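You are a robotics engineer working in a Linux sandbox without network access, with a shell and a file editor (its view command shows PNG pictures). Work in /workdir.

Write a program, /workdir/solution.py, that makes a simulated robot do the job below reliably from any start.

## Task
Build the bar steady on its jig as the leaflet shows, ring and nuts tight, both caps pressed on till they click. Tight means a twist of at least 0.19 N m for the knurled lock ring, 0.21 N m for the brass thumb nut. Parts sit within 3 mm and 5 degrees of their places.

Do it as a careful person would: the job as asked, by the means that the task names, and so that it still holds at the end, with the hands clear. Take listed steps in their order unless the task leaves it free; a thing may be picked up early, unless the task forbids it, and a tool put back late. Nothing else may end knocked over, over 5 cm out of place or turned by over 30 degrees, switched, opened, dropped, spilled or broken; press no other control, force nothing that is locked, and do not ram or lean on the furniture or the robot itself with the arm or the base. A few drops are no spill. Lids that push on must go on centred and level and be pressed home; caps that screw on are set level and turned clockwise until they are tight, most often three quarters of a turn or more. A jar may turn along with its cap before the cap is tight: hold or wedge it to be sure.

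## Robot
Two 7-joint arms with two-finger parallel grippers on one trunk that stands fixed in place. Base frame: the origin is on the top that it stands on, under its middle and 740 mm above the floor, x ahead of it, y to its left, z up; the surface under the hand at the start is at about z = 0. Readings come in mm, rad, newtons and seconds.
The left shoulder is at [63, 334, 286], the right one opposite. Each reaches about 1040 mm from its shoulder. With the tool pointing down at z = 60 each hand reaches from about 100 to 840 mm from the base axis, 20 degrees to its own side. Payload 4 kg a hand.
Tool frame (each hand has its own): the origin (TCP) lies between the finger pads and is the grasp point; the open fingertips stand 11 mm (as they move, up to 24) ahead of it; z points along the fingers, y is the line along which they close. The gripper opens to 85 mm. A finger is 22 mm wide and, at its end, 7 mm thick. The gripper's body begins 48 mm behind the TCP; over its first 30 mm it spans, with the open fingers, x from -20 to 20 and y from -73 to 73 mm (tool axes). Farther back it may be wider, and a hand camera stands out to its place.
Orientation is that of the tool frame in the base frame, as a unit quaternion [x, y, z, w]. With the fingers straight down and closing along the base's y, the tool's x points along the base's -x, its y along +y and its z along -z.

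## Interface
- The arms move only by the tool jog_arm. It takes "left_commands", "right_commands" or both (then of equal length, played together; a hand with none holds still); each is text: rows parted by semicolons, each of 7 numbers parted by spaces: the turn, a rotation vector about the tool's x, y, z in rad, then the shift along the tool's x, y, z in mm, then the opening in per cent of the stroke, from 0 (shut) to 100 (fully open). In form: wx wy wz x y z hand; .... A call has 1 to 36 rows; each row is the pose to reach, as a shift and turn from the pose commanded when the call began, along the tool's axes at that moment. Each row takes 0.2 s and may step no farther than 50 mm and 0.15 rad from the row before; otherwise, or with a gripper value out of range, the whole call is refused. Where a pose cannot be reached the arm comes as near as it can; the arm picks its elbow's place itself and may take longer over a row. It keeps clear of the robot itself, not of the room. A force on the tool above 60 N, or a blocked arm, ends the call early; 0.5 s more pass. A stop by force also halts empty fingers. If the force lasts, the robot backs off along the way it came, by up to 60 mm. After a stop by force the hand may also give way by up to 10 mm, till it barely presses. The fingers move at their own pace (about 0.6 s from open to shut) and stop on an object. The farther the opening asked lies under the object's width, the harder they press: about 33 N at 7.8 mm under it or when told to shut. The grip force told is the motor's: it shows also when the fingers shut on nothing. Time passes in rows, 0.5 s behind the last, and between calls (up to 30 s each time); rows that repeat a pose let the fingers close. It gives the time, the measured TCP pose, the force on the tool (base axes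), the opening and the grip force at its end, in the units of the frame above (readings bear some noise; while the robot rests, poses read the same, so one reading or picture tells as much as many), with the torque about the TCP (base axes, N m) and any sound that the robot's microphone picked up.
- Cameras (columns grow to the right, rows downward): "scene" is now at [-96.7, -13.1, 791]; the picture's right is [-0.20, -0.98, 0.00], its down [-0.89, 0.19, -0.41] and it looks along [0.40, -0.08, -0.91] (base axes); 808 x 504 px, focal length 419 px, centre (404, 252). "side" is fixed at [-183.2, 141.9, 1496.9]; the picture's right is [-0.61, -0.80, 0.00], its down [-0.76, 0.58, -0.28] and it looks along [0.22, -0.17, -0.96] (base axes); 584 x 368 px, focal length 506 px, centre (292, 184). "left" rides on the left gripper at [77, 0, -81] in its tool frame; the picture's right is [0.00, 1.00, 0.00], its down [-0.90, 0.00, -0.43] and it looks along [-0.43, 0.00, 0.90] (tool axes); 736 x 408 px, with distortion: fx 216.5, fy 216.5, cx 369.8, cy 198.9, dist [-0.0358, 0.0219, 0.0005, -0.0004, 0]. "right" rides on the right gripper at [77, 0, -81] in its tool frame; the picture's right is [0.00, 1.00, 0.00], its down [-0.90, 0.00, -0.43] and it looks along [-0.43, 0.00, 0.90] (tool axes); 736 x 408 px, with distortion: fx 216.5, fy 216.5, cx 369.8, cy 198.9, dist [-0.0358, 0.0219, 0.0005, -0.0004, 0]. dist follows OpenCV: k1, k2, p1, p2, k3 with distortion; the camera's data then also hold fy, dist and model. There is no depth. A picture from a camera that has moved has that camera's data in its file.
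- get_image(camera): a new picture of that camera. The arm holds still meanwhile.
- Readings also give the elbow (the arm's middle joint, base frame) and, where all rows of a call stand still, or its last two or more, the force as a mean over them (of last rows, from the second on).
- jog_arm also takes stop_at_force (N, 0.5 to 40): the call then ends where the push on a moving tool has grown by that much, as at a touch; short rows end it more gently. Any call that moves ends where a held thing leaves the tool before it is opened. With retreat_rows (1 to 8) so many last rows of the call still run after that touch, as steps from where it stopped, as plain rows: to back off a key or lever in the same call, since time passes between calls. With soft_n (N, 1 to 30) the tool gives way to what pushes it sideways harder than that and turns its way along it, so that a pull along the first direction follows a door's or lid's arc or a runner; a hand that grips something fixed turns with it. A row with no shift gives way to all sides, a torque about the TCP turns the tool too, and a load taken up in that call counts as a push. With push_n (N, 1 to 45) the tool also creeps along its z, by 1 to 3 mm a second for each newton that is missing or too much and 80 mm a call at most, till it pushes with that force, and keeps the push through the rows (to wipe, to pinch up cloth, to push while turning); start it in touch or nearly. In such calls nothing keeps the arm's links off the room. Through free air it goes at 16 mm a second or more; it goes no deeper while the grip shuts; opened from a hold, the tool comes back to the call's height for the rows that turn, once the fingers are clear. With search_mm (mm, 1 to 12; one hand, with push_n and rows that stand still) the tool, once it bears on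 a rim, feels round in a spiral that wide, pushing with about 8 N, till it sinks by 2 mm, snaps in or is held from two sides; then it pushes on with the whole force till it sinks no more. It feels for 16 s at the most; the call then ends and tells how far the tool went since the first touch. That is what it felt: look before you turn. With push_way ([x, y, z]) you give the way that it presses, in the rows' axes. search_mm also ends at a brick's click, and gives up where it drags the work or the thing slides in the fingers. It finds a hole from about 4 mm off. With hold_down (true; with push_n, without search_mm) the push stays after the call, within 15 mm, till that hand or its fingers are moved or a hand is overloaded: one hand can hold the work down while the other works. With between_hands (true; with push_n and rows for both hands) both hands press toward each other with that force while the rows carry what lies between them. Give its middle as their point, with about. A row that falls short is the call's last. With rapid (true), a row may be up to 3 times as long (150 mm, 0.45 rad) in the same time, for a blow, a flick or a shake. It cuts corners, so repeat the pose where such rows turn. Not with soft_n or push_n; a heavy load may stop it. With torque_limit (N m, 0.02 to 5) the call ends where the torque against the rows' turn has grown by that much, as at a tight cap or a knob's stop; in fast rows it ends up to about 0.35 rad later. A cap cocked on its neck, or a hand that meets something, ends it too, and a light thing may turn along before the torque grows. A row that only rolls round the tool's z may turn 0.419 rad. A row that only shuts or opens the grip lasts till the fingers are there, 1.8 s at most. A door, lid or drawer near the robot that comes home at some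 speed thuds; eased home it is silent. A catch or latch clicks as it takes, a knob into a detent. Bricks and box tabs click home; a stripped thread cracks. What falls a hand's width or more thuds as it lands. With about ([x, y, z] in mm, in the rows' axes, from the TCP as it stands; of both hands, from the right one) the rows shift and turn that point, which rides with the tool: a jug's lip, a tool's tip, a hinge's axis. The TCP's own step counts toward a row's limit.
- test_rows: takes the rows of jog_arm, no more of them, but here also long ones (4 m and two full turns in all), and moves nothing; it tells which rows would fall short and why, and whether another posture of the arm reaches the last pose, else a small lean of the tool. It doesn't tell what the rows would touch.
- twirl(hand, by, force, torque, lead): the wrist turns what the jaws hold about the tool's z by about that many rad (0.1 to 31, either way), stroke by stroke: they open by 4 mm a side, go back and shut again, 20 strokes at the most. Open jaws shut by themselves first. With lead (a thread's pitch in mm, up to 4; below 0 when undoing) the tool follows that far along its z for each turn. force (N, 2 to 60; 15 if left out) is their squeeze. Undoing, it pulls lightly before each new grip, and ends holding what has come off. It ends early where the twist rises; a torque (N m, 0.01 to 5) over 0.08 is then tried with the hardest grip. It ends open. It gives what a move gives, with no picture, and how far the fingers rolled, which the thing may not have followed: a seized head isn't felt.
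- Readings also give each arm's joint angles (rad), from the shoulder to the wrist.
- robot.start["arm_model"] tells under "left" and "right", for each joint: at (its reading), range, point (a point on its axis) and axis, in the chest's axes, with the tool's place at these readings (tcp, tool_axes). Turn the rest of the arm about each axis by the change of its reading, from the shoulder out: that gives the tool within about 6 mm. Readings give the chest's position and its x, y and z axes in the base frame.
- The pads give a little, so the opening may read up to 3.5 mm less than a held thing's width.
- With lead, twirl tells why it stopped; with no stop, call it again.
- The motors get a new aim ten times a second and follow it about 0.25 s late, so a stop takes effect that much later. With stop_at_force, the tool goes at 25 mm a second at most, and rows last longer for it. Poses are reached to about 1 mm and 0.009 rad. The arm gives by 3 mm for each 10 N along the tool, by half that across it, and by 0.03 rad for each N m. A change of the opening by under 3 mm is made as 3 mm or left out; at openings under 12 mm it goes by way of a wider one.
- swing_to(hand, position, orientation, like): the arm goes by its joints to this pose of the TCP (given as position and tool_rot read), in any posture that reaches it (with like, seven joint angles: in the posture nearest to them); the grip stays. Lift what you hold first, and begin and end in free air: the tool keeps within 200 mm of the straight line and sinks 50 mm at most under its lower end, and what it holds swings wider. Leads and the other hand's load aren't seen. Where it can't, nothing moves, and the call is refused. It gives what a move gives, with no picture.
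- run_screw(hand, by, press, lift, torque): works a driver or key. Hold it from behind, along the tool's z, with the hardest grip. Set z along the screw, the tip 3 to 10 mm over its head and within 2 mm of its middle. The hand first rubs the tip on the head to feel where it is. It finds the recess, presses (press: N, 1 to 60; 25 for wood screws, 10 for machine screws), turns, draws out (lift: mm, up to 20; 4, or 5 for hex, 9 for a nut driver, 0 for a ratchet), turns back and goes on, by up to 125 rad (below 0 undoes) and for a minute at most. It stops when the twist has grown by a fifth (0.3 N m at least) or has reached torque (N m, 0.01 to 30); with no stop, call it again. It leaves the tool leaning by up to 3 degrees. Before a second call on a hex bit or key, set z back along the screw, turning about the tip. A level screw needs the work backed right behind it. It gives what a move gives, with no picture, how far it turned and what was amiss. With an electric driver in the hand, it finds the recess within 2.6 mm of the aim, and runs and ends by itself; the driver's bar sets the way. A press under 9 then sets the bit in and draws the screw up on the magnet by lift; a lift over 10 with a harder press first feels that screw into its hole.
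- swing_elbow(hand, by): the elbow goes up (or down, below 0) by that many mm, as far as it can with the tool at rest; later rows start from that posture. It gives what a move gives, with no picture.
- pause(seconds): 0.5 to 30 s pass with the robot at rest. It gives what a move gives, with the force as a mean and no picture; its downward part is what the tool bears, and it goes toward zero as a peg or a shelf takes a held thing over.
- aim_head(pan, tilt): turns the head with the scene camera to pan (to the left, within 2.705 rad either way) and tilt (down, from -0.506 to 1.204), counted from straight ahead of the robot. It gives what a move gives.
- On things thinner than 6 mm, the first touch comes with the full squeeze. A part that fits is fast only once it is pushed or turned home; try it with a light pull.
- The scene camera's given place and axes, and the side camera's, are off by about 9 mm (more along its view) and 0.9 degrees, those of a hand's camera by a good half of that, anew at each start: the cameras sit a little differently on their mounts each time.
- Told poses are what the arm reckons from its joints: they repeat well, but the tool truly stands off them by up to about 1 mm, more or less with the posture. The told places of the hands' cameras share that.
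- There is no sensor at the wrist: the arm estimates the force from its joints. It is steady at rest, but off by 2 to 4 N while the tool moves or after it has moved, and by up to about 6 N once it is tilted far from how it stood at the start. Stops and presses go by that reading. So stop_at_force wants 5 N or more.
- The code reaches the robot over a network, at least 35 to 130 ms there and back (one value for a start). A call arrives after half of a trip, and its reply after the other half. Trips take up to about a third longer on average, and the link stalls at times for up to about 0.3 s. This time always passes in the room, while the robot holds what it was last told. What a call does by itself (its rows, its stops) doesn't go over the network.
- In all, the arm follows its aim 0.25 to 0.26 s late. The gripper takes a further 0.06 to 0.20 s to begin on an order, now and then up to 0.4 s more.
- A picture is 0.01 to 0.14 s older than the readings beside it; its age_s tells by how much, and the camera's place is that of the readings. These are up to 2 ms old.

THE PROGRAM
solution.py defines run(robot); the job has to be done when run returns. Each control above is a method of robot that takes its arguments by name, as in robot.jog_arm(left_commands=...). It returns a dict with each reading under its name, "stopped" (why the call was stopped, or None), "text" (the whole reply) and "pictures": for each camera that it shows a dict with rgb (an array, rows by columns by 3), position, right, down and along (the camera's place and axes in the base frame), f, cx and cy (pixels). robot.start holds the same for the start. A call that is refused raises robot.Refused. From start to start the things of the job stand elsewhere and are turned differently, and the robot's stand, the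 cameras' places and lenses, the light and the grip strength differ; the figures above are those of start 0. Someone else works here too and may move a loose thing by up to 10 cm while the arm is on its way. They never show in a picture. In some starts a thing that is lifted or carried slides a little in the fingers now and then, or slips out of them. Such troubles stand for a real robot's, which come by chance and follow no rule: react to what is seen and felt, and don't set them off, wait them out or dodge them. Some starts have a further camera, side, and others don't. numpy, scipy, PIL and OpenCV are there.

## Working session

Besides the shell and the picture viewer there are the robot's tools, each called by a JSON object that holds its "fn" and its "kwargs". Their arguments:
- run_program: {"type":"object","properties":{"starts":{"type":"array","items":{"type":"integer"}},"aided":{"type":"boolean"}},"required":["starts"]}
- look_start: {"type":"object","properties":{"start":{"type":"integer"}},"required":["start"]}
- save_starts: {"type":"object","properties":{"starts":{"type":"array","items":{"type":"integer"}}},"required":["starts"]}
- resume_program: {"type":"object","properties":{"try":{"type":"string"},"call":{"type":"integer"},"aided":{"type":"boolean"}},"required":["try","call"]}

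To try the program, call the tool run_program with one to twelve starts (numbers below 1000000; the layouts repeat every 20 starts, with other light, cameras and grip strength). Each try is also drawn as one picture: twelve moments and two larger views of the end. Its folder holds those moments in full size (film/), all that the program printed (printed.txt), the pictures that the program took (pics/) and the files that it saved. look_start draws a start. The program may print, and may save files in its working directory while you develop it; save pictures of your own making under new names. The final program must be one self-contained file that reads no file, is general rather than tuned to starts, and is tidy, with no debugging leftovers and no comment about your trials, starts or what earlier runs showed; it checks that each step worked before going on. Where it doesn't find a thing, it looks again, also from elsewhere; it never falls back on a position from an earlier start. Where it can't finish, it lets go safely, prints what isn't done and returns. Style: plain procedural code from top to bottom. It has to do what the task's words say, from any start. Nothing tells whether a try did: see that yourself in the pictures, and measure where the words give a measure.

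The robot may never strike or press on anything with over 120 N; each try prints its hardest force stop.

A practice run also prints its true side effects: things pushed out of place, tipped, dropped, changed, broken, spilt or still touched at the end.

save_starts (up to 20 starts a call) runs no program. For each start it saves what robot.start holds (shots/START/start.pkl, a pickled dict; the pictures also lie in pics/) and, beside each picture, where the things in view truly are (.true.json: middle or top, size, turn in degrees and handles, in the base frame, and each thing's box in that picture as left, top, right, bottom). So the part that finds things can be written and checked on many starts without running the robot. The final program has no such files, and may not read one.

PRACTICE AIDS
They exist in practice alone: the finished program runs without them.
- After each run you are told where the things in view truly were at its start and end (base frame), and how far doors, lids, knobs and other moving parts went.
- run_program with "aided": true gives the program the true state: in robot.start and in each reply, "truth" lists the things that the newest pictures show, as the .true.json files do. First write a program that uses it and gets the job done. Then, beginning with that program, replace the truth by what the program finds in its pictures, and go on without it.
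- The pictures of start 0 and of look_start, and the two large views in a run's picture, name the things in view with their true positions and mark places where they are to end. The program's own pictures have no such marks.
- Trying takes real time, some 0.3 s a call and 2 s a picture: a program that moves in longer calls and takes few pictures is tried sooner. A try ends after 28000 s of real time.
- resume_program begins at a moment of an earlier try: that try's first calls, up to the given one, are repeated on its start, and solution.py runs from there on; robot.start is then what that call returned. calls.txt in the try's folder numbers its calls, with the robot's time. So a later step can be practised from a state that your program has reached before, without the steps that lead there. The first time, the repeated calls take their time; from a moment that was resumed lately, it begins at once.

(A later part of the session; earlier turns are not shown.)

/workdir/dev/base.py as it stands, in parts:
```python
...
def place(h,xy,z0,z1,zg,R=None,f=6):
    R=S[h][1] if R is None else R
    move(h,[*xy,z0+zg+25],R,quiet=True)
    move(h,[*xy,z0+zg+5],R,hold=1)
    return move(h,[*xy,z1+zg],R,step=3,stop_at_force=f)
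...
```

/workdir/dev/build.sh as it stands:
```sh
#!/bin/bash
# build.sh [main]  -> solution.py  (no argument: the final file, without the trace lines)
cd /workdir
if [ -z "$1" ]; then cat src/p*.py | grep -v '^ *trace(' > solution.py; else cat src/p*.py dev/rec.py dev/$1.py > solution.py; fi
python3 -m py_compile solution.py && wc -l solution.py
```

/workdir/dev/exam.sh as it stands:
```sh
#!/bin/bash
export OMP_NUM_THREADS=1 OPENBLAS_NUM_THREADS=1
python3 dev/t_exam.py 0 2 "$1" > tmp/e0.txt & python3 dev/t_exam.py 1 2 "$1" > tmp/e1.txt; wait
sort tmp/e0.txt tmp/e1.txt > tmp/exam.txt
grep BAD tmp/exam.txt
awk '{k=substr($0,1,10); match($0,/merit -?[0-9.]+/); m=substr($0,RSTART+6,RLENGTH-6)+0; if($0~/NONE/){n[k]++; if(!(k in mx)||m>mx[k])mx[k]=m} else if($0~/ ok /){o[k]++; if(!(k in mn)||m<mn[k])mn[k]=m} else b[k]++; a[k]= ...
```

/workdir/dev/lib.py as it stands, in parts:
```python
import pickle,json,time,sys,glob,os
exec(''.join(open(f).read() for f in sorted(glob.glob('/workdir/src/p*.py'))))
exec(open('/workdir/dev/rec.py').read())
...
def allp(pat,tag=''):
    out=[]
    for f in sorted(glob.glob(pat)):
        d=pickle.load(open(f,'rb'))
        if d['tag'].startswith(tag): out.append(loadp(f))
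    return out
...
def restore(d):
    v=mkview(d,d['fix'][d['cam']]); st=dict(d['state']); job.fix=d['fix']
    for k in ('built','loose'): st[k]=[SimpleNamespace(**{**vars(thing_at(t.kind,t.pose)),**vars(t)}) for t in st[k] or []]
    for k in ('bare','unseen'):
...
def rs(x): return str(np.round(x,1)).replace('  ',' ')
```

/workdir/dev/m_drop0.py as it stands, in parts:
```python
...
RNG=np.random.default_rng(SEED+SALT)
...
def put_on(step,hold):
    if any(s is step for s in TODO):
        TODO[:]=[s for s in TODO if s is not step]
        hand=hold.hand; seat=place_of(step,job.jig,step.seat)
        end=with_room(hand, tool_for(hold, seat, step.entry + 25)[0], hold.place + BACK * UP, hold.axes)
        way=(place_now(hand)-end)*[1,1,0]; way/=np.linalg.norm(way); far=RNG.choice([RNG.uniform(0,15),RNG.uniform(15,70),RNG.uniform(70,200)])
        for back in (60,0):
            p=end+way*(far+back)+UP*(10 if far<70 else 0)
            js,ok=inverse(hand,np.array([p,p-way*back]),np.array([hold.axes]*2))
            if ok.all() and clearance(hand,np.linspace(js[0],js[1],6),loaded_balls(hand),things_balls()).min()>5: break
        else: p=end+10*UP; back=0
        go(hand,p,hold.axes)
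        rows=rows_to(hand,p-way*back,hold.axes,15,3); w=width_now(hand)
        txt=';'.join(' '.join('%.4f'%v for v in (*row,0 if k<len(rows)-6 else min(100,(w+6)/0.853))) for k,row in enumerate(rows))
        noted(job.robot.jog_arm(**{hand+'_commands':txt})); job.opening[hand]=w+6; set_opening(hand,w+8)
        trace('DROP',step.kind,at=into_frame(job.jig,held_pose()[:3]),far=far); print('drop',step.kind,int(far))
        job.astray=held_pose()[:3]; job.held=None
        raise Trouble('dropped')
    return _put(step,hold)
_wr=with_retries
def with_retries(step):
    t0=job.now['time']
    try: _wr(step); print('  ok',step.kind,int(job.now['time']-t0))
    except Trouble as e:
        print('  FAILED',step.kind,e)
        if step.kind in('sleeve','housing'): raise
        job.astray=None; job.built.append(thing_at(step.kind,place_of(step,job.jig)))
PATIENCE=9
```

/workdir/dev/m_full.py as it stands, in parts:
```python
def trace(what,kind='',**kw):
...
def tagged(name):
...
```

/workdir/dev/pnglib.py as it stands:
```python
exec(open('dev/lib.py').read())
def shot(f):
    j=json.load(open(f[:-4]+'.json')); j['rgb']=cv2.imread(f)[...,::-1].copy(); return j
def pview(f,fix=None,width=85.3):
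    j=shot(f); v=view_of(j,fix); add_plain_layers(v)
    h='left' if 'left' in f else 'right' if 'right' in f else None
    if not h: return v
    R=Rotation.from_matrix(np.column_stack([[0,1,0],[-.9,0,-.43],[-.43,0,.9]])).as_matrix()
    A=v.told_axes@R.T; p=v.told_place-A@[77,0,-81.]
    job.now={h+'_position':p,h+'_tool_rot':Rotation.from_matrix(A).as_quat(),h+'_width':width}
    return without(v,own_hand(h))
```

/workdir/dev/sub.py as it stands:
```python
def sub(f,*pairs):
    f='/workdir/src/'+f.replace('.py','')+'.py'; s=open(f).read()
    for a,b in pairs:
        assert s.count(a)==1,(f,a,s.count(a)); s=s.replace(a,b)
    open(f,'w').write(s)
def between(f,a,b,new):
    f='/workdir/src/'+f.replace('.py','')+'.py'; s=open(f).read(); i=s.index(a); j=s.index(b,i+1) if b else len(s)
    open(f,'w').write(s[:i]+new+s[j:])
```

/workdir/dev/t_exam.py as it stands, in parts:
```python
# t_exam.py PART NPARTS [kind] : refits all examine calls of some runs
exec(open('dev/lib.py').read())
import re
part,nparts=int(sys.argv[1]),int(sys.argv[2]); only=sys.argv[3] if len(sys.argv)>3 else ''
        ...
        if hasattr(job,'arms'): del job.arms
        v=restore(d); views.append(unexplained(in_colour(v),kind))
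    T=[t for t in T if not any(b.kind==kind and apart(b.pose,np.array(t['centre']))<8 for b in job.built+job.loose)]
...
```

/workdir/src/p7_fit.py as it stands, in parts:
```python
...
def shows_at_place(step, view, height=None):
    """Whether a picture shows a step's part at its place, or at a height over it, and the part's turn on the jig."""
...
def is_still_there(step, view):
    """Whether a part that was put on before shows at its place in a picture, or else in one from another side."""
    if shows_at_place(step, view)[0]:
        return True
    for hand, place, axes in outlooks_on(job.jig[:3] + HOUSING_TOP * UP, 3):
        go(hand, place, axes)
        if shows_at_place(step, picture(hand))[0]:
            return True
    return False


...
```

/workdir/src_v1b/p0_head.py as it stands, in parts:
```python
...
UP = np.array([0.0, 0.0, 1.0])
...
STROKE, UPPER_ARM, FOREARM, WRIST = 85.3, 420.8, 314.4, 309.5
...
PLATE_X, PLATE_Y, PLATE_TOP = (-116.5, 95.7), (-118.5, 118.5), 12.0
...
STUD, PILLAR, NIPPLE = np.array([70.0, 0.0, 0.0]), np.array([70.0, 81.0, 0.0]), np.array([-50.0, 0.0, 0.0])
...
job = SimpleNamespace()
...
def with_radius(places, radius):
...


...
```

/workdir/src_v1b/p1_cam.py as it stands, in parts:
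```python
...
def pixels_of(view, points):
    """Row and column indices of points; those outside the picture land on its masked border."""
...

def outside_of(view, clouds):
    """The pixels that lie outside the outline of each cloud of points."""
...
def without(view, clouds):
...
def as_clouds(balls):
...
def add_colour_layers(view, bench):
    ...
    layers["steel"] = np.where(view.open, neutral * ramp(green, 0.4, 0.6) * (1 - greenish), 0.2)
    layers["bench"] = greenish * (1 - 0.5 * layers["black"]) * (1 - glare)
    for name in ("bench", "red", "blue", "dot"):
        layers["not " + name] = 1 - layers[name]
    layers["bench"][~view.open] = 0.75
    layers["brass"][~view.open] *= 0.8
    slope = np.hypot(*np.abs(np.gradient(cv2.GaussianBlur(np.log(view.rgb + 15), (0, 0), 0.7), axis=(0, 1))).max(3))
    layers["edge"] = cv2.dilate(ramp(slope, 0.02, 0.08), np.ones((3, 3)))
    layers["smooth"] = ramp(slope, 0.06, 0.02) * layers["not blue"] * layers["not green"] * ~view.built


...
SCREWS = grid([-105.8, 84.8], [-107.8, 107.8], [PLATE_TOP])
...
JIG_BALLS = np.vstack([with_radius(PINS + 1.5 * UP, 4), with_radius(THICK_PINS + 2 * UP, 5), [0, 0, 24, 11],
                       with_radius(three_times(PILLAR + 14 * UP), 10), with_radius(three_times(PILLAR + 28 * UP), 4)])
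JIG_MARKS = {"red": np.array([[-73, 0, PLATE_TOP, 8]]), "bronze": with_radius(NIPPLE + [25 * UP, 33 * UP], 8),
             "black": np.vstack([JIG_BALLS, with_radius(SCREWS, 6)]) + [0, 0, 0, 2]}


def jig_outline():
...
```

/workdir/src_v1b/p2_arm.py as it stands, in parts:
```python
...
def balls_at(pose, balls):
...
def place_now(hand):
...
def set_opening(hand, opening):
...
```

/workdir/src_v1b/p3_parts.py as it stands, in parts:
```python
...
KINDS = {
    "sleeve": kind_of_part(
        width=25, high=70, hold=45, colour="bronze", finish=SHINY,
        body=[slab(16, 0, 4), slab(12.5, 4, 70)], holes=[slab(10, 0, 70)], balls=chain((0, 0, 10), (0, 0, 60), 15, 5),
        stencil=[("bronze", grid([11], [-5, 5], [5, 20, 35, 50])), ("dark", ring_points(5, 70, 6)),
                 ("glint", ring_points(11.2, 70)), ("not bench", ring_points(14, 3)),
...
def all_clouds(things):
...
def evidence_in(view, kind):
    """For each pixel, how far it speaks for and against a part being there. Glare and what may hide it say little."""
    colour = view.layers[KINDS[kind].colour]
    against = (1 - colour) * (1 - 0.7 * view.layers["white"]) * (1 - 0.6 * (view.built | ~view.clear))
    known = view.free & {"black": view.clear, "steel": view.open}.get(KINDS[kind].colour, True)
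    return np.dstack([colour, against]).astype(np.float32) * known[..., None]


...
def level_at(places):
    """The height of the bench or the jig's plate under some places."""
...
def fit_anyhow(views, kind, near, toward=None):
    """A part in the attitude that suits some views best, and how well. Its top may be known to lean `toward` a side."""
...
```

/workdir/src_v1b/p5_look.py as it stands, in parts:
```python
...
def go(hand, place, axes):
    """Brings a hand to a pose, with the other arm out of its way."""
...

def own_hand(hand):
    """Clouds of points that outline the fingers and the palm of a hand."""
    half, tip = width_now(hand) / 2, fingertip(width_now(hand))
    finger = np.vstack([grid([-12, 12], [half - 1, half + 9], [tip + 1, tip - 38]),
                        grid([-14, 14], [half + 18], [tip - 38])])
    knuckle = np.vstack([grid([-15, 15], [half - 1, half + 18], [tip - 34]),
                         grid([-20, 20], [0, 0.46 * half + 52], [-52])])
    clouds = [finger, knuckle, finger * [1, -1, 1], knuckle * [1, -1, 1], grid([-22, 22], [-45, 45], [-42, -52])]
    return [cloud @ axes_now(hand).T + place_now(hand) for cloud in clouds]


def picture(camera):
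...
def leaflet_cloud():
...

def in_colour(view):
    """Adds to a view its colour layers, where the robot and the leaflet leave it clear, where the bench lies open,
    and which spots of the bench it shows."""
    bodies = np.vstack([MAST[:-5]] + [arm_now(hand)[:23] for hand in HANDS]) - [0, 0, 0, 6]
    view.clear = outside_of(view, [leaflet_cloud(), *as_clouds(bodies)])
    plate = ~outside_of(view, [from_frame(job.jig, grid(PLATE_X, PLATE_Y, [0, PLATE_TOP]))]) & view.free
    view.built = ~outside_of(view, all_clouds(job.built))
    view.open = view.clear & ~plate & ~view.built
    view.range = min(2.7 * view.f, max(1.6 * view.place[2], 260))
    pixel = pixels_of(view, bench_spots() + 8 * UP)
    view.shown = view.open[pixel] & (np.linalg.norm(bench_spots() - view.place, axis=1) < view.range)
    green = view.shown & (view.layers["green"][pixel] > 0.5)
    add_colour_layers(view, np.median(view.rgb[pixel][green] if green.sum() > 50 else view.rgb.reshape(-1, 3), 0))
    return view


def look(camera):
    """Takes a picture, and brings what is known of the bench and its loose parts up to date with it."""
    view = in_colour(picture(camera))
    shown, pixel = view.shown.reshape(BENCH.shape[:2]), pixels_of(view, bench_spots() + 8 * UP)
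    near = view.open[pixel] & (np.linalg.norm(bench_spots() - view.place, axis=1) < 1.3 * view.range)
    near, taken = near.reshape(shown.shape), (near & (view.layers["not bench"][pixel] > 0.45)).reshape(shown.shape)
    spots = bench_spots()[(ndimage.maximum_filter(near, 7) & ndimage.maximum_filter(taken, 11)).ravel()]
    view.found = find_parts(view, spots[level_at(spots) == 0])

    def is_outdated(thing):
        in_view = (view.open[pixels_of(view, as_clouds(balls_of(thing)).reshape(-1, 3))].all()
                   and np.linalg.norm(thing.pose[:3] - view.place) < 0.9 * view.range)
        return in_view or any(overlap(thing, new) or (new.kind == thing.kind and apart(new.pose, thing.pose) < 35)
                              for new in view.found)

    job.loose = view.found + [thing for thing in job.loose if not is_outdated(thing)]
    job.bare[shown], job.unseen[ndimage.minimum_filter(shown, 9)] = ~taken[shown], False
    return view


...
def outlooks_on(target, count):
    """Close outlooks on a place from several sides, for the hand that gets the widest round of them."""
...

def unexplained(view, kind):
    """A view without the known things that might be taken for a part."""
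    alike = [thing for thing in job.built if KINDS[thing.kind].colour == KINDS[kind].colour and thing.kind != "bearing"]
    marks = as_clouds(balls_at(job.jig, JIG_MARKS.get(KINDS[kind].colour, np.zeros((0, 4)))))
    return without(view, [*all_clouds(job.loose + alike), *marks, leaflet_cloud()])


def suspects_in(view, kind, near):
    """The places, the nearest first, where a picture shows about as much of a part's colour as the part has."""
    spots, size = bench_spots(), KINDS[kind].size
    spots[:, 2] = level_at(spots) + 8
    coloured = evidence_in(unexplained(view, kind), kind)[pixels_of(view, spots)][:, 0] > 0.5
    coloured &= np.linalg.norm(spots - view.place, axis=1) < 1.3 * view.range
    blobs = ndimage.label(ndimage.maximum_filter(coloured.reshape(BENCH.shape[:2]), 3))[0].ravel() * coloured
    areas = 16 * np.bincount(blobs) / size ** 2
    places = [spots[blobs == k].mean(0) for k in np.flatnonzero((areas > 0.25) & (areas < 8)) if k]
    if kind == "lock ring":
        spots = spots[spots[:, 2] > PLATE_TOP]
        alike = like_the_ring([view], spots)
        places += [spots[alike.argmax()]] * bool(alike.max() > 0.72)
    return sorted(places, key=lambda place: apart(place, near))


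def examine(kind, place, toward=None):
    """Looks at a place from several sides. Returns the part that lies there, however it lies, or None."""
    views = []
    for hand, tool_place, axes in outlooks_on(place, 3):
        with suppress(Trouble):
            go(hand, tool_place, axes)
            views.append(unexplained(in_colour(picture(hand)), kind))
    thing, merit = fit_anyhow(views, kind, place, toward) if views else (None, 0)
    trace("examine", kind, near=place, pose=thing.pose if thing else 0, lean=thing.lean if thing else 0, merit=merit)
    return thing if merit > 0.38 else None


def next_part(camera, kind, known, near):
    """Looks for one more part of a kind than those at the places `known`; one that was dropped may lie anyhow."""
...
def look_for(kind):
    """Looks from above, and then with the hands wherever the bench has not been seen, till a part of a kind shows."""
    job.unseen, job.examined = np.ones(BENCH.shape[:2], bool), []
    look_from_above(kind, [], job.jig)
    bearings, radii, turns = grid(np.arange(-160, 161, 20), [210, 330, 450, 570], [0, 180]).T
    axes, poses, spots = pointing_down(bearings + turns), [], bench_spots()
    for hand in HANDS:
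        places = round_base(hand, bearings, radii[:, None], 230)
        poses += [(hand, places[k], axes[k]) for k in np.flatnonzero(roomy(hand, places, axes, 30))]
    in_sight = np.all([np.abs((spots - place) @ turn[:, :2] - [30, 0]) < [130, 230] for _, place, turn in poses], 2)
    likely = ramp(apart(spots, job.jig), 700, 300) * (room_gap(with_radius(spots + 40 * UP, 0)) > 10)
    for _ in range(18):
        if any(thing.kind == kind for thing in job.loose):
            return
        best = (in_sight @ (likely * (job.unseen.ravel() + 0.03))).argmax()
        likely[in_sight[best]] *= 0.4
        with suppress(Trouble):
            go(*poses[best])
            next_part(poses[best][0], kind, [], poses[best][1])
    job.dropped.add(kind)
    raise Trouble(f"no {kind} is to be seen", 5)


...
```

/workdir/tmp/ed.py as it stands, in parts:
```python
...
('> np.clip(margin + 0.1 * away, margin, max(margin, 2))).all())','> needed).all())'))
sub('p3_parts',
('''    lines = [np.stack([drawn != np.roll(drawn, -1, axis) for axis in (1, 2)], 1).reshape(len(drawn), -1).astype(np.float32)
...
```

```bash
cd /workdir; ls runs/032_start112/pics | tr '\n' ' '; python3 - <<'E'
import cv2,numpy as np,sys
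sys.path.insert(0,'dev')
ims=[cv2.imread(f'runs/032_start112/pics/{n}_right.png') for n in ('066','068','071','073','084','087')]
cv2.imwrite('tmp/a.png',np.vstack([np.hstack(ims[k:k+2]) for k in (0,2,4)]))
E
cat dev/mont.py; head -c 1500 runs/032_start112/calls.txt
```

```text
000_left.json 000_left.png 000_right.json 000_right.png 000_scene.json 000_scene.png 000_side.json 000_side.png 001_scene.json 001_scene.png 007_left.json 007_left.png 009_left.json 009_left.png 012_left.json 012_left.png 014_left.json 014_left.png 017_left.json 017_left.png 025_right.json 025_right.png 027_right.json 027_right.png 030_right.json 030_right.png 032_right.json 032_right.png 035_right.json 035_right.png 040_scene.json 040_scene.png 042_scene.json 042_scene.png 044_scene.json 044_scene.png 046_scene.json 046_scene.png 052_right.json 052_right.png 060_right.json 060_right.png 066_right.json 066_right.png 068_right.json 068_right.png 071_right.json 071_right.png 073_right.json 073_right.png 077_right.json 077_right.png 079_right.json 079_right.png 081_right.json 081_right.png 084_right.json 084_right.png 087_right.json 087_right.png 089_right.json 089_right.png 092_right.json 092_right.png 096_right.json 096_right.png 098_right.json 098_right.png 100_right.json 100_right.png 107_scene.json 107_scene.png 110_right.json 110_right.png 113_right.json 113_right.png 115_right.json 115_right.png 118_right.json 118_right.png 120_right.json 120_right.png 122_right.json 122_right.png 127_scene.json 127_scene.png 130_left.json 130_left.png 133_left.json 133_left.png 135_left.json 135_left.png 139_scene.json 139_scene.png 143_left.json 143_left.png 147_left.json 147_left.png 152_scene.json 152_scene.png 156_right.json 156_right.png 159_right.json 159_right.png 161_right.json 161_right.png 163_right.json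 163_right.png 166_right.json 166_right.png 168_right.json 168_right.png 172_scene.json 172_scene.png 175_left.json 175_left.png 177_left.json 177_left.png 180_left.json 180_left.png 184_scene.json 184_scene.png 188_left.json 188_left.png 191_left.json 191_left.png 198_right.json 198_right.png 200_right.json 200_right.png 203_right.json 203_right.png 205_right.json 205_right.png 207_right.json 207_right.png 209_right.json 209_right.png 215_scene.json 215_scene.png 219_right.json 219_right.png 221_right.json 221_right.png 223_right.json 223_right.png 226_right.json 226_right.png 228_right.json 228_right.png 230_right.json 230_right.png 234_scene.json 234_scene.png 237_left.json 237_left.png 239_left.json 239_left.png 241_left.json 241_left.png 246_scene.json 246_scene.png 250_left.json 250_left.png 254_left.json 254_left.png 261_right.json 261_right.png 263_right.json 263_right.png 265_right.json 265_right.png 267_right.json 267_right.png 270_right.json 270_right.png 272_right.json 272_right.png 277_scene.json 277_scene.png 280_right.json 280_right.png 282_right.json 282_right.png 284_right.json 284_right.png 286_right.json 286_right.png 289_right.json 289_right.png 291_right.json 291_right.png 295_scene.json 295_scene.png 298_left.json 298_left.png 300_left.json 300_left.png 302_left.json 302_left.png 306_scene.json 306_scene.png 310_left.json 310_left.png 313_left.json 313_left.png 319_right.json 319_right.png 322_right.json 322_right.png 324_right.json 324_right.png 329_scene.json 329_scene.png 332_right.json 332_right.png 334_right.json 334_right.png 336_right.json 336_right.png 338_right.json 338_right.png 340_right.json 340_right.png 343_right.json 343_right.png 348_scene.json 348_scene.png 351_left.json 351_left.png 353_left.json 353_left.png 355_left.json 355_left.png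 359_scene.json 359_scene.png 363_left.json 363_left.png 366_left.json 366_left.png 372_right.json 372_right.png 374_right.json 374_right.png 377_right.json 377_right.png 379_right.json 379_right.png 381_right.json 381_right.png 383_right.json 383_right.png 388_scene.json 388_scene.png 391_right.json 391_right.png 393_right.json 393_right.png 395_right.json 395_right.png 397_right.json 397_right.png 399_right.json 399_right.png 401_right.json 401_right.png 406_scene.json 406_scene.png 409_left.json 409_left.png 411_left.json 411_left.png 413_left.json 413_left.png 417_scene.json 417_scene.png 421_left.json 421_left.png 424_left.json 424_left.png 430_right.json 430_right.png 432_right.json 432_right.png 434_right.json 434_right.png import sys,pickle,numpy as np
from PIL import Image, ImageDraw
def load(p):
    if p.endswith('.pkl'):
        r=pickle.load(open(p,'rb')); return list(r['pictures'].values())[0]['rgb']
    return np.array(Image.open(p).convert('RGB'))
def mont(items,out,cols=3,scale=1,gamma=1):
    ims=[]
    for it in items:
        p,box=(it if isinstance(it,tuple) else (it,None))
        a=load(p) if isinstance(p,str) else p
        if gamma!=1: a=(255*(a/255.)**gamma).astype(np.uint8)
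        im=Image.fromarray(a)
        if box: im=im.crop(box)
        im=im.resize((int(im.width*scale),int(im.height*scale)),Image.BICUBIC)
        if isinstance(p,str): ImageDraw.Draw(im).text((3,3),p.split('/')[-1],fill=(255,255,0))
        ims.append(im)
    w=max(i.width for i in ims);h=max(i.height for i in ims)
    W=Image.new('RGB',(w*cols,h*((len(ims)+cols-1)//cols)))
    for k,im in enumerate(ims): W.paste(im,((k%cols)*w,(k//cols)*h))
    W.save(out)
1 0.1 s get_image
2 2.5 s swing_to
3 8.8 s swing_to
4 22.8 s swing_to
5 22.9 s get_image
6 26.6 s swing_to
7 26.7 s get_image
8 29.6 s swing_to
9 29.7 s get_image
10 33.9 s swing_to
11 33.9 s get_image
12 40.5 s swing_to
13 40.6 s get_image
14 42.1 s swing_to
15 45.5 s swing_to
16 50.1 s swing_to
17 54.9 s swing_to
18 59.5 s swing_to
19 59.5 s get_image
20 62.4 s swing_to
21 62.4 s get_image
22 68.7 s swing_to
23 68.7 s get_image
24 72.1 s swing_to
25 72.1 s get_image
26 78.8 s swing_to
27 78.9 s get_image
28 83.4 s swing_to
29 86.9 s swing_to
30 88.5 s swing_to
31 88.5 s get_image
32 90.2 s aim_head
33 90.2 s get_image
34 94.1 s aim_head
35 94.1 s get_image
36 97.2 s aim_head
37 97.3 s get_image
38 103.8 s swing_to
39 107.3 s swing_to
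40 110.0 s swing_to
41 110.0 s get_image
42 111.5 s jog_arm
43 111.6 s test_rows
44 112.4 s jog_arm
45 115.9 s jog_arm
46 116.7 s jog_arm
47 118.4 s jog_arm
48 118.5 s get_image
49 119.4 s jog_arm
50 121.5 s swing_to
51 122.6 s jog_arm
52 126.1 s swing_to
53 126.2 s get_image
54 128.2 s swing_to
55 128.3 s get_image
56 132.8 s swing_to
57 132.8 s get_image
58 138.1 s swing_to
59 138.1 s get_image
60 143.4 s swing_to
61 145.4 s swing_to
62 145.5 s get_image
63 146.8 s swing_to
64 146.9 s get_image
65 149.8 s swing_to
66 149.8 s get_image
67 155.7 s swing_to
68 155.8 s get_image
69 165.4 s swing_to
70 165.4 s get_image
71 170.1 s swing_to
72 170.1 s get_image
73 175.4 s swing_to
74 175.5 s get_image
75 182.3 s swing_to
76 186.2 s swing_to
77 186.
```

View /workdir/tmp/a.png

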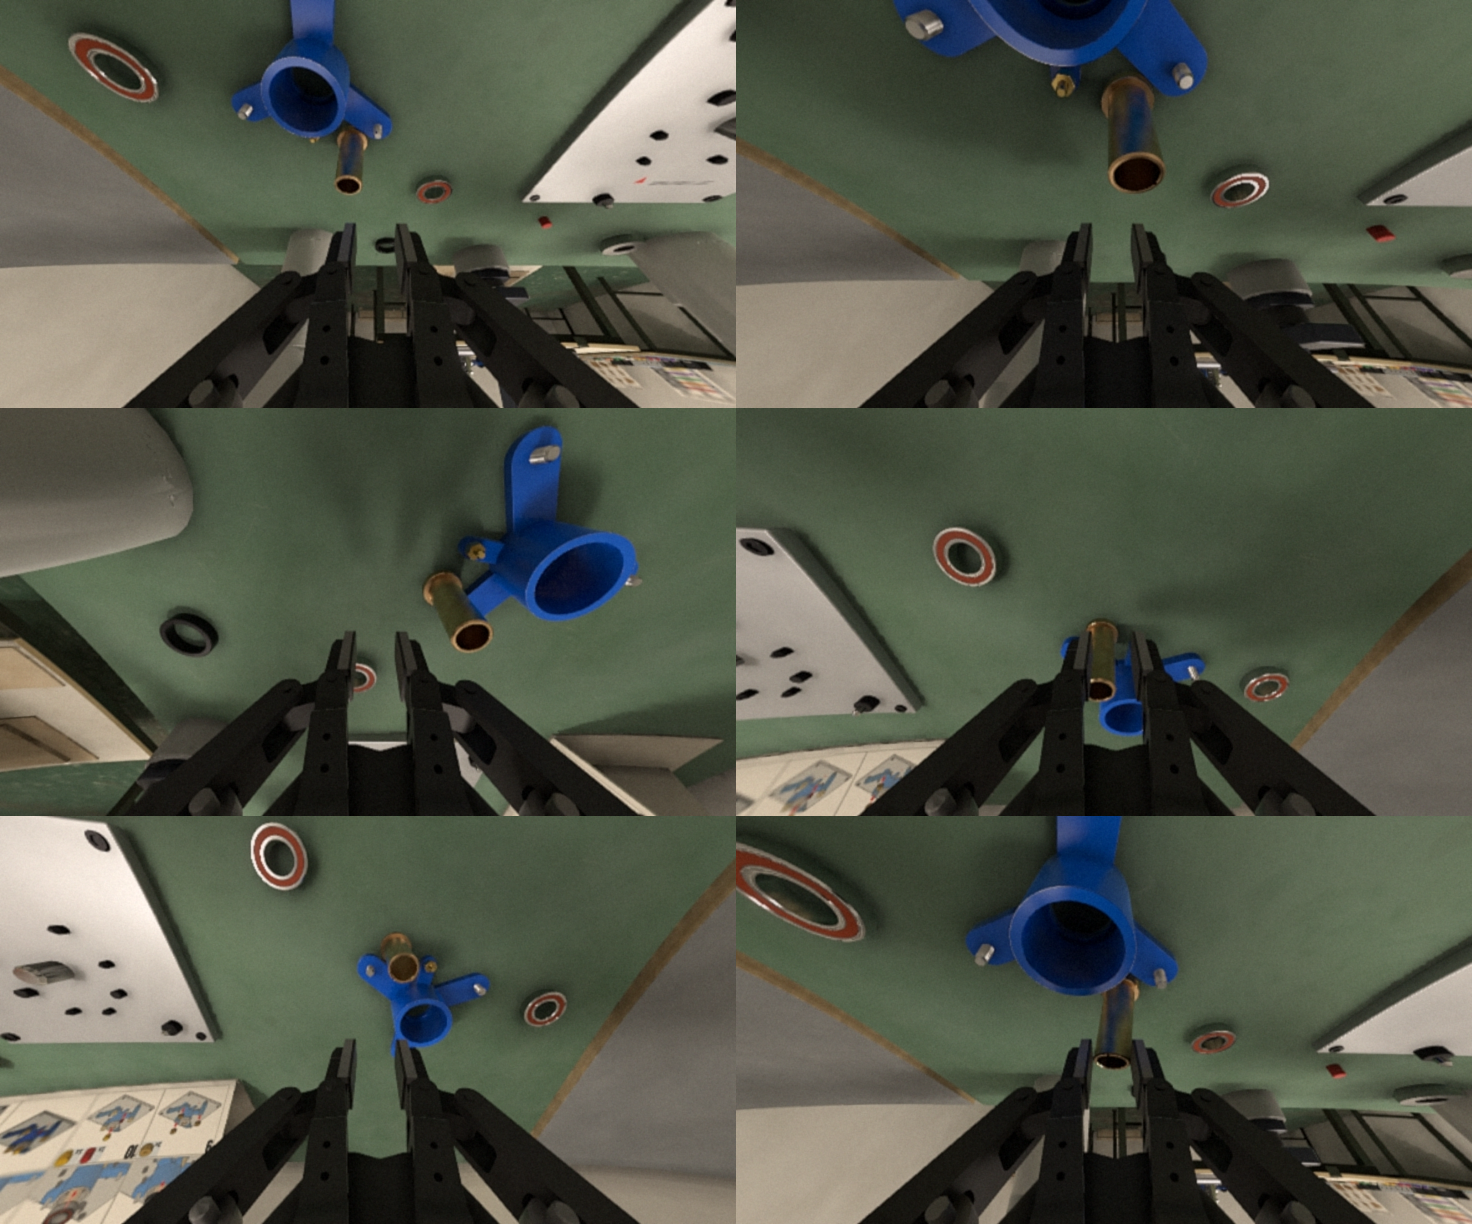

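```bash
cd /workdir; python3 - <<'E'
import sys; sys.path.insert(0,'dev')
from sub import *
sub('p5_look',
('''def in_colour(view):
    """Adds to a view its colour layers, where the robot and the leaflet leave it clear, where the bench lies open,
    and which spots of the bench it shows."""
''','''def in_colour(view, things):
    """A view with its colour layers, where the robot and the leaflet leave it clear, where some things show, where the
    bench lies open, and which spots of the bench it shows."""
    view = SimpleNamespace(**{**vars(view), "layers": dict(view.layers)})
'''),
('''    view.built = ~outside_of(view, all_clouds(job.built))
    view.open = view.clear & ~plate & ~view.built
''','''    view.taken = ~outside_of(view, all_clouds(things))
    view.open = view.clear & ~plate & ~view.taken
'''),
('''    view = in_colour(picture(camera))
''','''    view = in_colour(picture(camera), job.built)
'''),
('''            go(hand, tool_place, axes)
            views.append(unexplained(in_colour(picture(hand)), kind))
''','''            go_to_look(hand, tool_place, axes)
            views.append(unexplained(picture(hand), kind))
'''),
('''    for hand, tool_place, axes in outlooks_on(place, 3):
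''','''    for hand, tool_place, axes in outlooks_on(np.array([*place[:2], max(place[2], 0.8 * KINDS[kind].high)]), 3):
'''),
('''            go(hand, tool_place, axes)
            thing = next_part(hand, kind, known, place)
''','''            go_to_look(hand, tool_place, axes)
            thing = next_part(hand, kind, known, place)
'''),
('''            go(*poses[best])
''','''            go_to_look(*poses[best])
'''),
('''def own_hand(hand):''','''def go_to_look(hand, place, axes):
    go(hand, place, axes)
    if job.opening[hand] < STROKE:
        set_opening(hand, STROKE)


def own_hand(hand):'''))
between('p5_look','def unexplained(view, kind):','def suspects_in','''def unexplained(view, kind):
    """A view without the known things that might be taken for a part."""
    colour = KINDS[kind].colour
    alike = [thing for thing in job.built if KINDS[thing.kind].colour == colour and thing.kind != "bearing"]
    alike += [thing for thing in job.loose if colour in (KINDS[thing.kind].colour, "black", "steel")]
    marks = [balls_at(job.jig, JIG_MARKS.get(colour, np.zeros((0, 4))))]
    marks += [balls_at(thing.pose, NIPPLE_BALLS) for thing in job.loose + job.built
              if thing.kind == "housing" and colour == "bronze"]
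    view = in_colour(view, job.built + job.loose)
    return without(view, [*all_clouds(alike), *as_clouds(np.vstack(marks)), leaflet_cloud()])


''')
sub('p1_cam',('* ~view.built','* ~view.taken'),
('''JIG_MARKS = {"red": np.array([[-73, 0, PLATE_TOP, 8]]), "bronze": with_radius(NIPPLE + [25 * UP, 33 * UP], 8),
             "black": np.vstack([JIG_BALLS, with_radius(SCREWS, 6)]) + [0, 0, 0, 2]}
''','''JIG_MARKS = {"red": np.array([[-73, 0, PLATE_TOP, 8]]),
             "black": np.vstack([JIG_BALLS, with_radius(SCREWS, 6)]) + [0, 0, 0, 2]}
NIPPLE_BALLS = with_radius(NIPPLE + [13 * UP, 21 * UP], 8)
'''))
sub('p3_parts',('(view.built | ~view.clear)','(view.taken | ~view.clear)'))
sub('p7_fit',('''        go(hand, place, axes)
        if shows_at_place(step, picture(hand))[0]:''','''        go_to_look(hand, place, axes)
        if shows_at_place(step, picture(hand))[0]:'''))
E
grep -n "view.built\|in_colour" src/*.py; sed -i 's/unexplained(in_colour(v),kind)/unexplained(v,kind)/' dev/t_exam.py; grep -ln in_colour dev/*.py
cat > dev/t_112.py <<'E'
exec(open('dev/pnglib.py').read())
def trace(*a,**k): pass
D=allp('runs/033_start112/p*.pkl','measure sleeve') or allp('runs/033_start112/p*.pkl','pick_up')
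d=D[0]; restore(d); job.held=None; now=dict(job.now); job.loose=[t for t in job.loose if t.kind!='sleeve']; job.dropped={'sleeve'}
print([(t.kind,rs(t.pose)) for t in job.loose if t.kind=='housing'])
def V(n):
    v=pview(f'runs/032_start112/pics/{n}_right.png',job.fix['right'],28); job.now={**now,**job.now}; return v
for n in ('066','068','071','073','077','079','081','084','087','089','092'):
    v=V(n); picture=lambda c:v; w=look('right')
    print(n,[(t.kind,rs(t.pose[:2]),round(t.doubt,2)) for t in w.found if t.kind in('sleeve','housing')],[rs(p) for p in suspects_in(w,'sleeve',np.array([330,170,0.]))])
    job.loose=[t for t in job.loose if t.kind!='sleeve']
for ns in (('068','071','073'),('087','089','092'),('066','071','084')):
    views=[unexplained(V(n),'sleeve') for n in ns]
    th,m=fit_anyhow(views,'sleeve',np.array(eval(sys.argv[1])))
    print(ns,rs(th.pose),th.lean,round(m,2))
E
python3 dev/t_112.py "[330,170,8.]"
```

```text
src/p5_look.py:73:def in_colour(view, things):
src/p5_look.py:92:    view = in_colour(picture(camera), job.built)
src/p5_look.py:145:    view = in_colour(view, job.built + job.loose)
dev/t_edge.py
dev/t_miss.py
dev/t_near.py
[('housing', '[353.7 271.6  0. 349.8]')]
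066 [('housing', '[354.3 272.2]', np.float64(0.25))] ['[232.9 254.4  8. ]', '[286. 509.6  8. ]']
068 [] ['[233.6 233.7  8. ]', '[214.3 507.3  8. ]']
071 [('housing', '[354.5 271.3]', np.float64(0.59))] ['[303.4 219.4  8. ]']
073 [] ['[317.1 247.5  8. ]', '[370.3 428.9  8. ]', '[300.6 509.  8. ]']
077 [] []
079 [] []
081 [] []
084 [('housing', '[354.4 271.7]', np.float64(0.42))] ['[292.4 249.7  8. ]', '[276.3 511.1  8. ]', '[461.2 511.  8. ]']
087 [('housing', '[354.1 271.7]', np.float64(0.6))] ['[238.6 238.2  8. ]', '[204.5 136.4  8. ]', '[277.5 508.  8. ]']
089 [('housing', '[354.3 272. ]', np.float64(0.56))] ['[285.4 215.5  8. ]']
092 [] ['[314.4 251.9  8. ]', '[336.4 508.9  8. ]']
('068', '071', '073') [309.5 172.8 80.8 -36.8] 118.33979080097443 0.33
('087', '089', '092') [365.1 143.6 99.1 -4.7] 139.9035462274943 0.33
('066', '071', '084') [318.9 201.7 17.8 123.9] 94.51304175252784 0.2
```

```bash
cd /workdir; python3 - <<'E'
import sys; sys.path.insert(0,'dev')
from sub import *
sub('p5_look',
('''    spots[:, 2] = level_at(spots) + 8
    coloured = evidence_in(unexplained(view, kind), kind)[pixels_of(view, spots)][:, 0] > 0.5
    coloured &= np.linalg.norm(spots - view.place, axis=1) < 1.3 * view.range
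''','''    spots[:, 2] = level_at(spots) + max(8, KINDS[kind].high / 2)
    coloured = evidence_in(unexplained(view, kind), kind)[pixels_of(view, spots)][:, 0] > 0.5
    coloured &= np.linalg.norm(spots - view.place, axis=1) < 1.3 * view.range
'''))
E
python3 dev/t_112.py "[290,245,35.]"; python3 - <<'E'
import cv2,numpy as np
E
```

```text
[('housing', '[353.7 271.6  0. 349.8]')]
066 [('housing', '[354.3 272.2]', np.float64(0.25))] ['[262.5 249.7 35. ]', '[255.6 474.6 35. ]']
068 [] ['[259.3 239.7 35. ]', '[193. 457.7 35. ]']
071 [('housing', '[354.5 271.3]', np.float64(0.59))] ['[291.7 235.7 35. ]', '[-49.4 182.7 35. ]']
073 [] ['[290.1 246.9 35. ]', '[315.8 472.3 35. ]']
077 [] []
079 [] ['[203.7 511.1 35. ]', '[474.9 509.6 35. ]']
081 [] []
084 [('housing', '[354.4 271.7]', np.float64(0.42))] ['[284.7 245.5 35. ]', '[389.4 481.9 35. ]']
087 [('housing', '[354.1 271.7]', np.float64(0.6))] ['[257.4 246.  35. ]', '[255.9 458.  35. ]']
089 [('housing', '[354.3 272. ]', np.float64(0.56))] ['[285.8 235.5 35. ]', '[ 3.3 189.2 35. ]']
092 [] ['[299. 251.1 35. ]', '[367.3 472.3 35. ]']
('068', '071', '073') [290.2 243.7  0. 126.5] 0.0 0.55
('087', '089', '092') [291.5 248.6  4.7 58.3] 0.0 0.4
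('066', '071', '084') [289.3 244.7  0. -34.7] 0.0 0.52
```

```bash
cd /workdir; cp tmp/exam.txt tmp/exam_old.txt; wc -l tmp/exam_old.txt; grep -c BAD tmp/exam_old.txt; cut -c12-14 tmp/exam_old.txt | sort | uniq -c; time RUNS="022 024 026" timeout 570 dev/exam.sh
```

```text
36 tmp/exam_old.txt
4
      1 022
     11 024
     24 026
housing    02420  36 merit 0.79 err 15.3 lean   0 true  11 z 38 BAD 3s
housing    02656  32 merit 0.81 err 15.0 lean   0 true  10 z 40 BAD 2s
link       02427  45 merit 0.82 err  1.0 lean   0 true  25 z 21 BAD 4s
link       02431  31 merit 0.84 err  0.4 lean   0 true  30 z 10 BAD 4s
link       02641  30 merit 0.81 err  0.7 lean   0 true  24 z 21 BAD 4s
link       02645  30 merit 0.64 err  1.2 lean  90 true  57 z 35 BAD 4s
lock ring  02656  75 merit 0.46 err 29.4 lean  13 true 159 z 30 BAD 3s
nut        02427  62 merit 0.76 err  3.8 lean   0 true 180 z 28 BAD 2s
sleeve     02420  22 merit 0.27 err 95.3 lean  32 true   0 z 47 BAD 3s
sleeve     02652  22 merit 0.45 err 11.4 lean  21 true  29 z 50 BAD 2s
spacer     02424  71 merit 0.32 err 28.4 lean  27 true   0 z 38 BAD 2s
spacer     02424 117 merit 0.26 err  3.0 lean  69 true   0 z 38 BAD 2s
spacer     02424 121 merit 0.23 err  9.7 lean  87 true   0 z 38 BAD 2s
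bearing    ok 19 min 0.69 bad 0 none 3 max 0.35
housing    ok 15 min 0.67 bad 2 none 0 max 
link       ok 32 min 0.59 bad 4 none 0 max 
lock ring  ok 28 min 0.41 bad 1 none 19 max 0.7
nut        ok 58 min 0.54 bad 1 none 1 max 0.26
red cap    ok 20 min 0.65 bad 0 none 5 max 0.83
sleeve     ok 25 min 0.59 bad 2 none 2 max 0.38
spacer     ok 18 min 0.53 bad 3 none 20 max 0.33
yellow cap ok 34 min 0.63 bad 0 none 33 max 0.71
real	7m28.699s
user	14m2.914s
sys	0m32.975s
```

```bash
cd /workdir; cp tmp/exam.txt tmp/exam_new.txt; grep NONE tmp/exam_new.txt | awk '{for(i=1;i<=NF;i++) if($i=="merit" && $(i+1)>0.36) print}'; sed 's#/workdir/src/#/workdir/src_v1b/#' dev/lib.py > tmp/lib_old.py; sed 's#dev/lib.py#tmp/lib_old.py#; s/unexplained(v,kind)/unexplained(in_colour(v),kind)/' dev/t_exam.py > tmp/t_exam_old.py; export OMP_NUM_THREADS=1 OPENBLAS_NUM_THREADS=1 RUNS="022 024 026"; (python3 tmp/t_exam_old.py 0 2 "" > tmp/o0.txt & python3 tmp/t_exam_old.py 1 2 "" > tmp/o1.txt; wait); sort tmp/o0.txt tmp/o1.txt > tmp/exam_old.txt; grep BAD tmp/exam_old.txt;  grep NONE tmp/exam_old.txt | awk '{for(i=1;i<=NF;i++) if($i=="merit" && $(i+1)>0.36) print}'
```

```text
lock ring  02424 162 merit 0.39 NONE
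lock ring  02430  86 merit 0.70 NONE
lock ring  02430  93 merit 0.40 NONE
lock ring  02430  97 merit 0.66 NONE
lock ring  02430 108 merit 0.66 NONE
lock ring  02430 118 merit 0.41 NONE
lock ring  02430 131 merit 0.42 NONE
lock ring  02430 140 merit 0.54 NONE
lock ring  02430 142 merit 0.67 NONE
lock ring  02430 145 merit 0.41 NONE
lock ring  02652  83 merit 0.62 NONE
red cap    02643  85 merit 0.83 NONE
sleeve     02213  38 merit 0.38 NONE
yellow cap 02649 123 merit 0.51 NONE
yellow cap 02649 126 merit 0.71 NONE
yellow cap 02649 129 merit 0.71 NONE
housing    02420  36 merit 0.78 err 15.3 lean   0 true  11 z 38 BAD 2s
link       02427  45 merit 0.83 err  0.3 lean   0 true  25 z 21 BAD 4s
link       02431  31 merit 0.84 err  0.6 lean   0 true  30 z 10 BAD 4s
link       02641  30 merit 0.81 err  0.7 lean   0 true  24 z 21 BAD 4s
link       02645  30 merit 0.64 err  0.9 lean  90 true  57 z 35 BAD 3s
lock ring  02656  75 merit 0.46 err 29.4 lean  13 true 159 z 30 BAD 3s
nut        02427  62 merit 0.76 err  4.1 lean   0 true 180 z 28 BAD 3s
sleeve     02420  22 merit 0.26 err 95.0 lean  31 true   0 z 47 BAD 2s
sleeve     02652  22 merit 0.45 err 11.1 lean  22 true  29 z 50 BAD 2s
spacer     02424  71 merit 0.31 err 26.0 lean  31 true   0 z 38 BAD 2s
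spacer     02424 117 merit 0.26 err  2.8 lean  72 true   0 z 38 BAD 2s
spacer     02424 121 merit 0.24 err 11.5 lean  84 true   0 z 38 BAD 2s
yellow cap 02645 140 merit 0.31 err 36.5 lean  79 true  90 z 14 BAD 2s
lock ring  02424 162 merit 0.39 NONE
lock ring  02430  86 merit 0.70 NONE
lock ring  02430  93 merit 0.40 NONE
lock ring  02430  97 merit 0.66 NONE
lock ring  02430 108 merit 0.66 NONE
lock ring  02430 118 merit 0.41 NONE
lock ring  02430 131 merit 0.42 NONE
lock ring  02430 140 merit 0.54 NONE
lock ring  02430 142 merit 0.67 NONE
lock ring  02430 145 merit 0.41 NONE
lock ring  02652  83 merit 0.62 NONE
red cap    02643  85 merit 0.83 NONE
yellow cap 02649 123 merit 0.50 NONE
yellow cap 02649 126 merit 0.71 NONE
yellow cap 02649 129 merit 0.71 NONE
```

```bash
cd /workdir; python3 - <<'E'
s=open('dev/m_drop0.py').read()
s=s.replace('''        way=(place_now(hand)-end)*[1,1,0]; way/=np.linalg.norm(way); far=RNG.choice([RNG.uniform(0,15),RNG.uniform(15,70),RNG.uniform(70,200)])
''','''        way=(place_now(hand)-end)*[1,1,0]; full=np.linalg.norm(way); way/=full; far=RNG.uniform(0,full)
''')
s=s.replace('''def with_retries(step):
    t0=job.now['time']
    try: _wr(step);''','''def with_retries(action,step=None):
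    if step is None: return _wr(action)
    t0=job.now['time']
    try: _wr(action,step);''')
s=s.replace("p=end+way*(far+back)+UP*(10 if far<70 else 0)","p=end+way*(far+back)+UP*(10 if far<70 else RNG.uniform(0,40))")
s=s.replace("PATIENCE=9","PATIENCE=12")
open('dev/m_drop0.py','w').write(s)
E
(cat dev/m_full.py; echo SALT=7; cat dev/m_drop0.py) > dev/m_drop.py; dev/build.sh m_drop
```

```text
2169 solution.py
```

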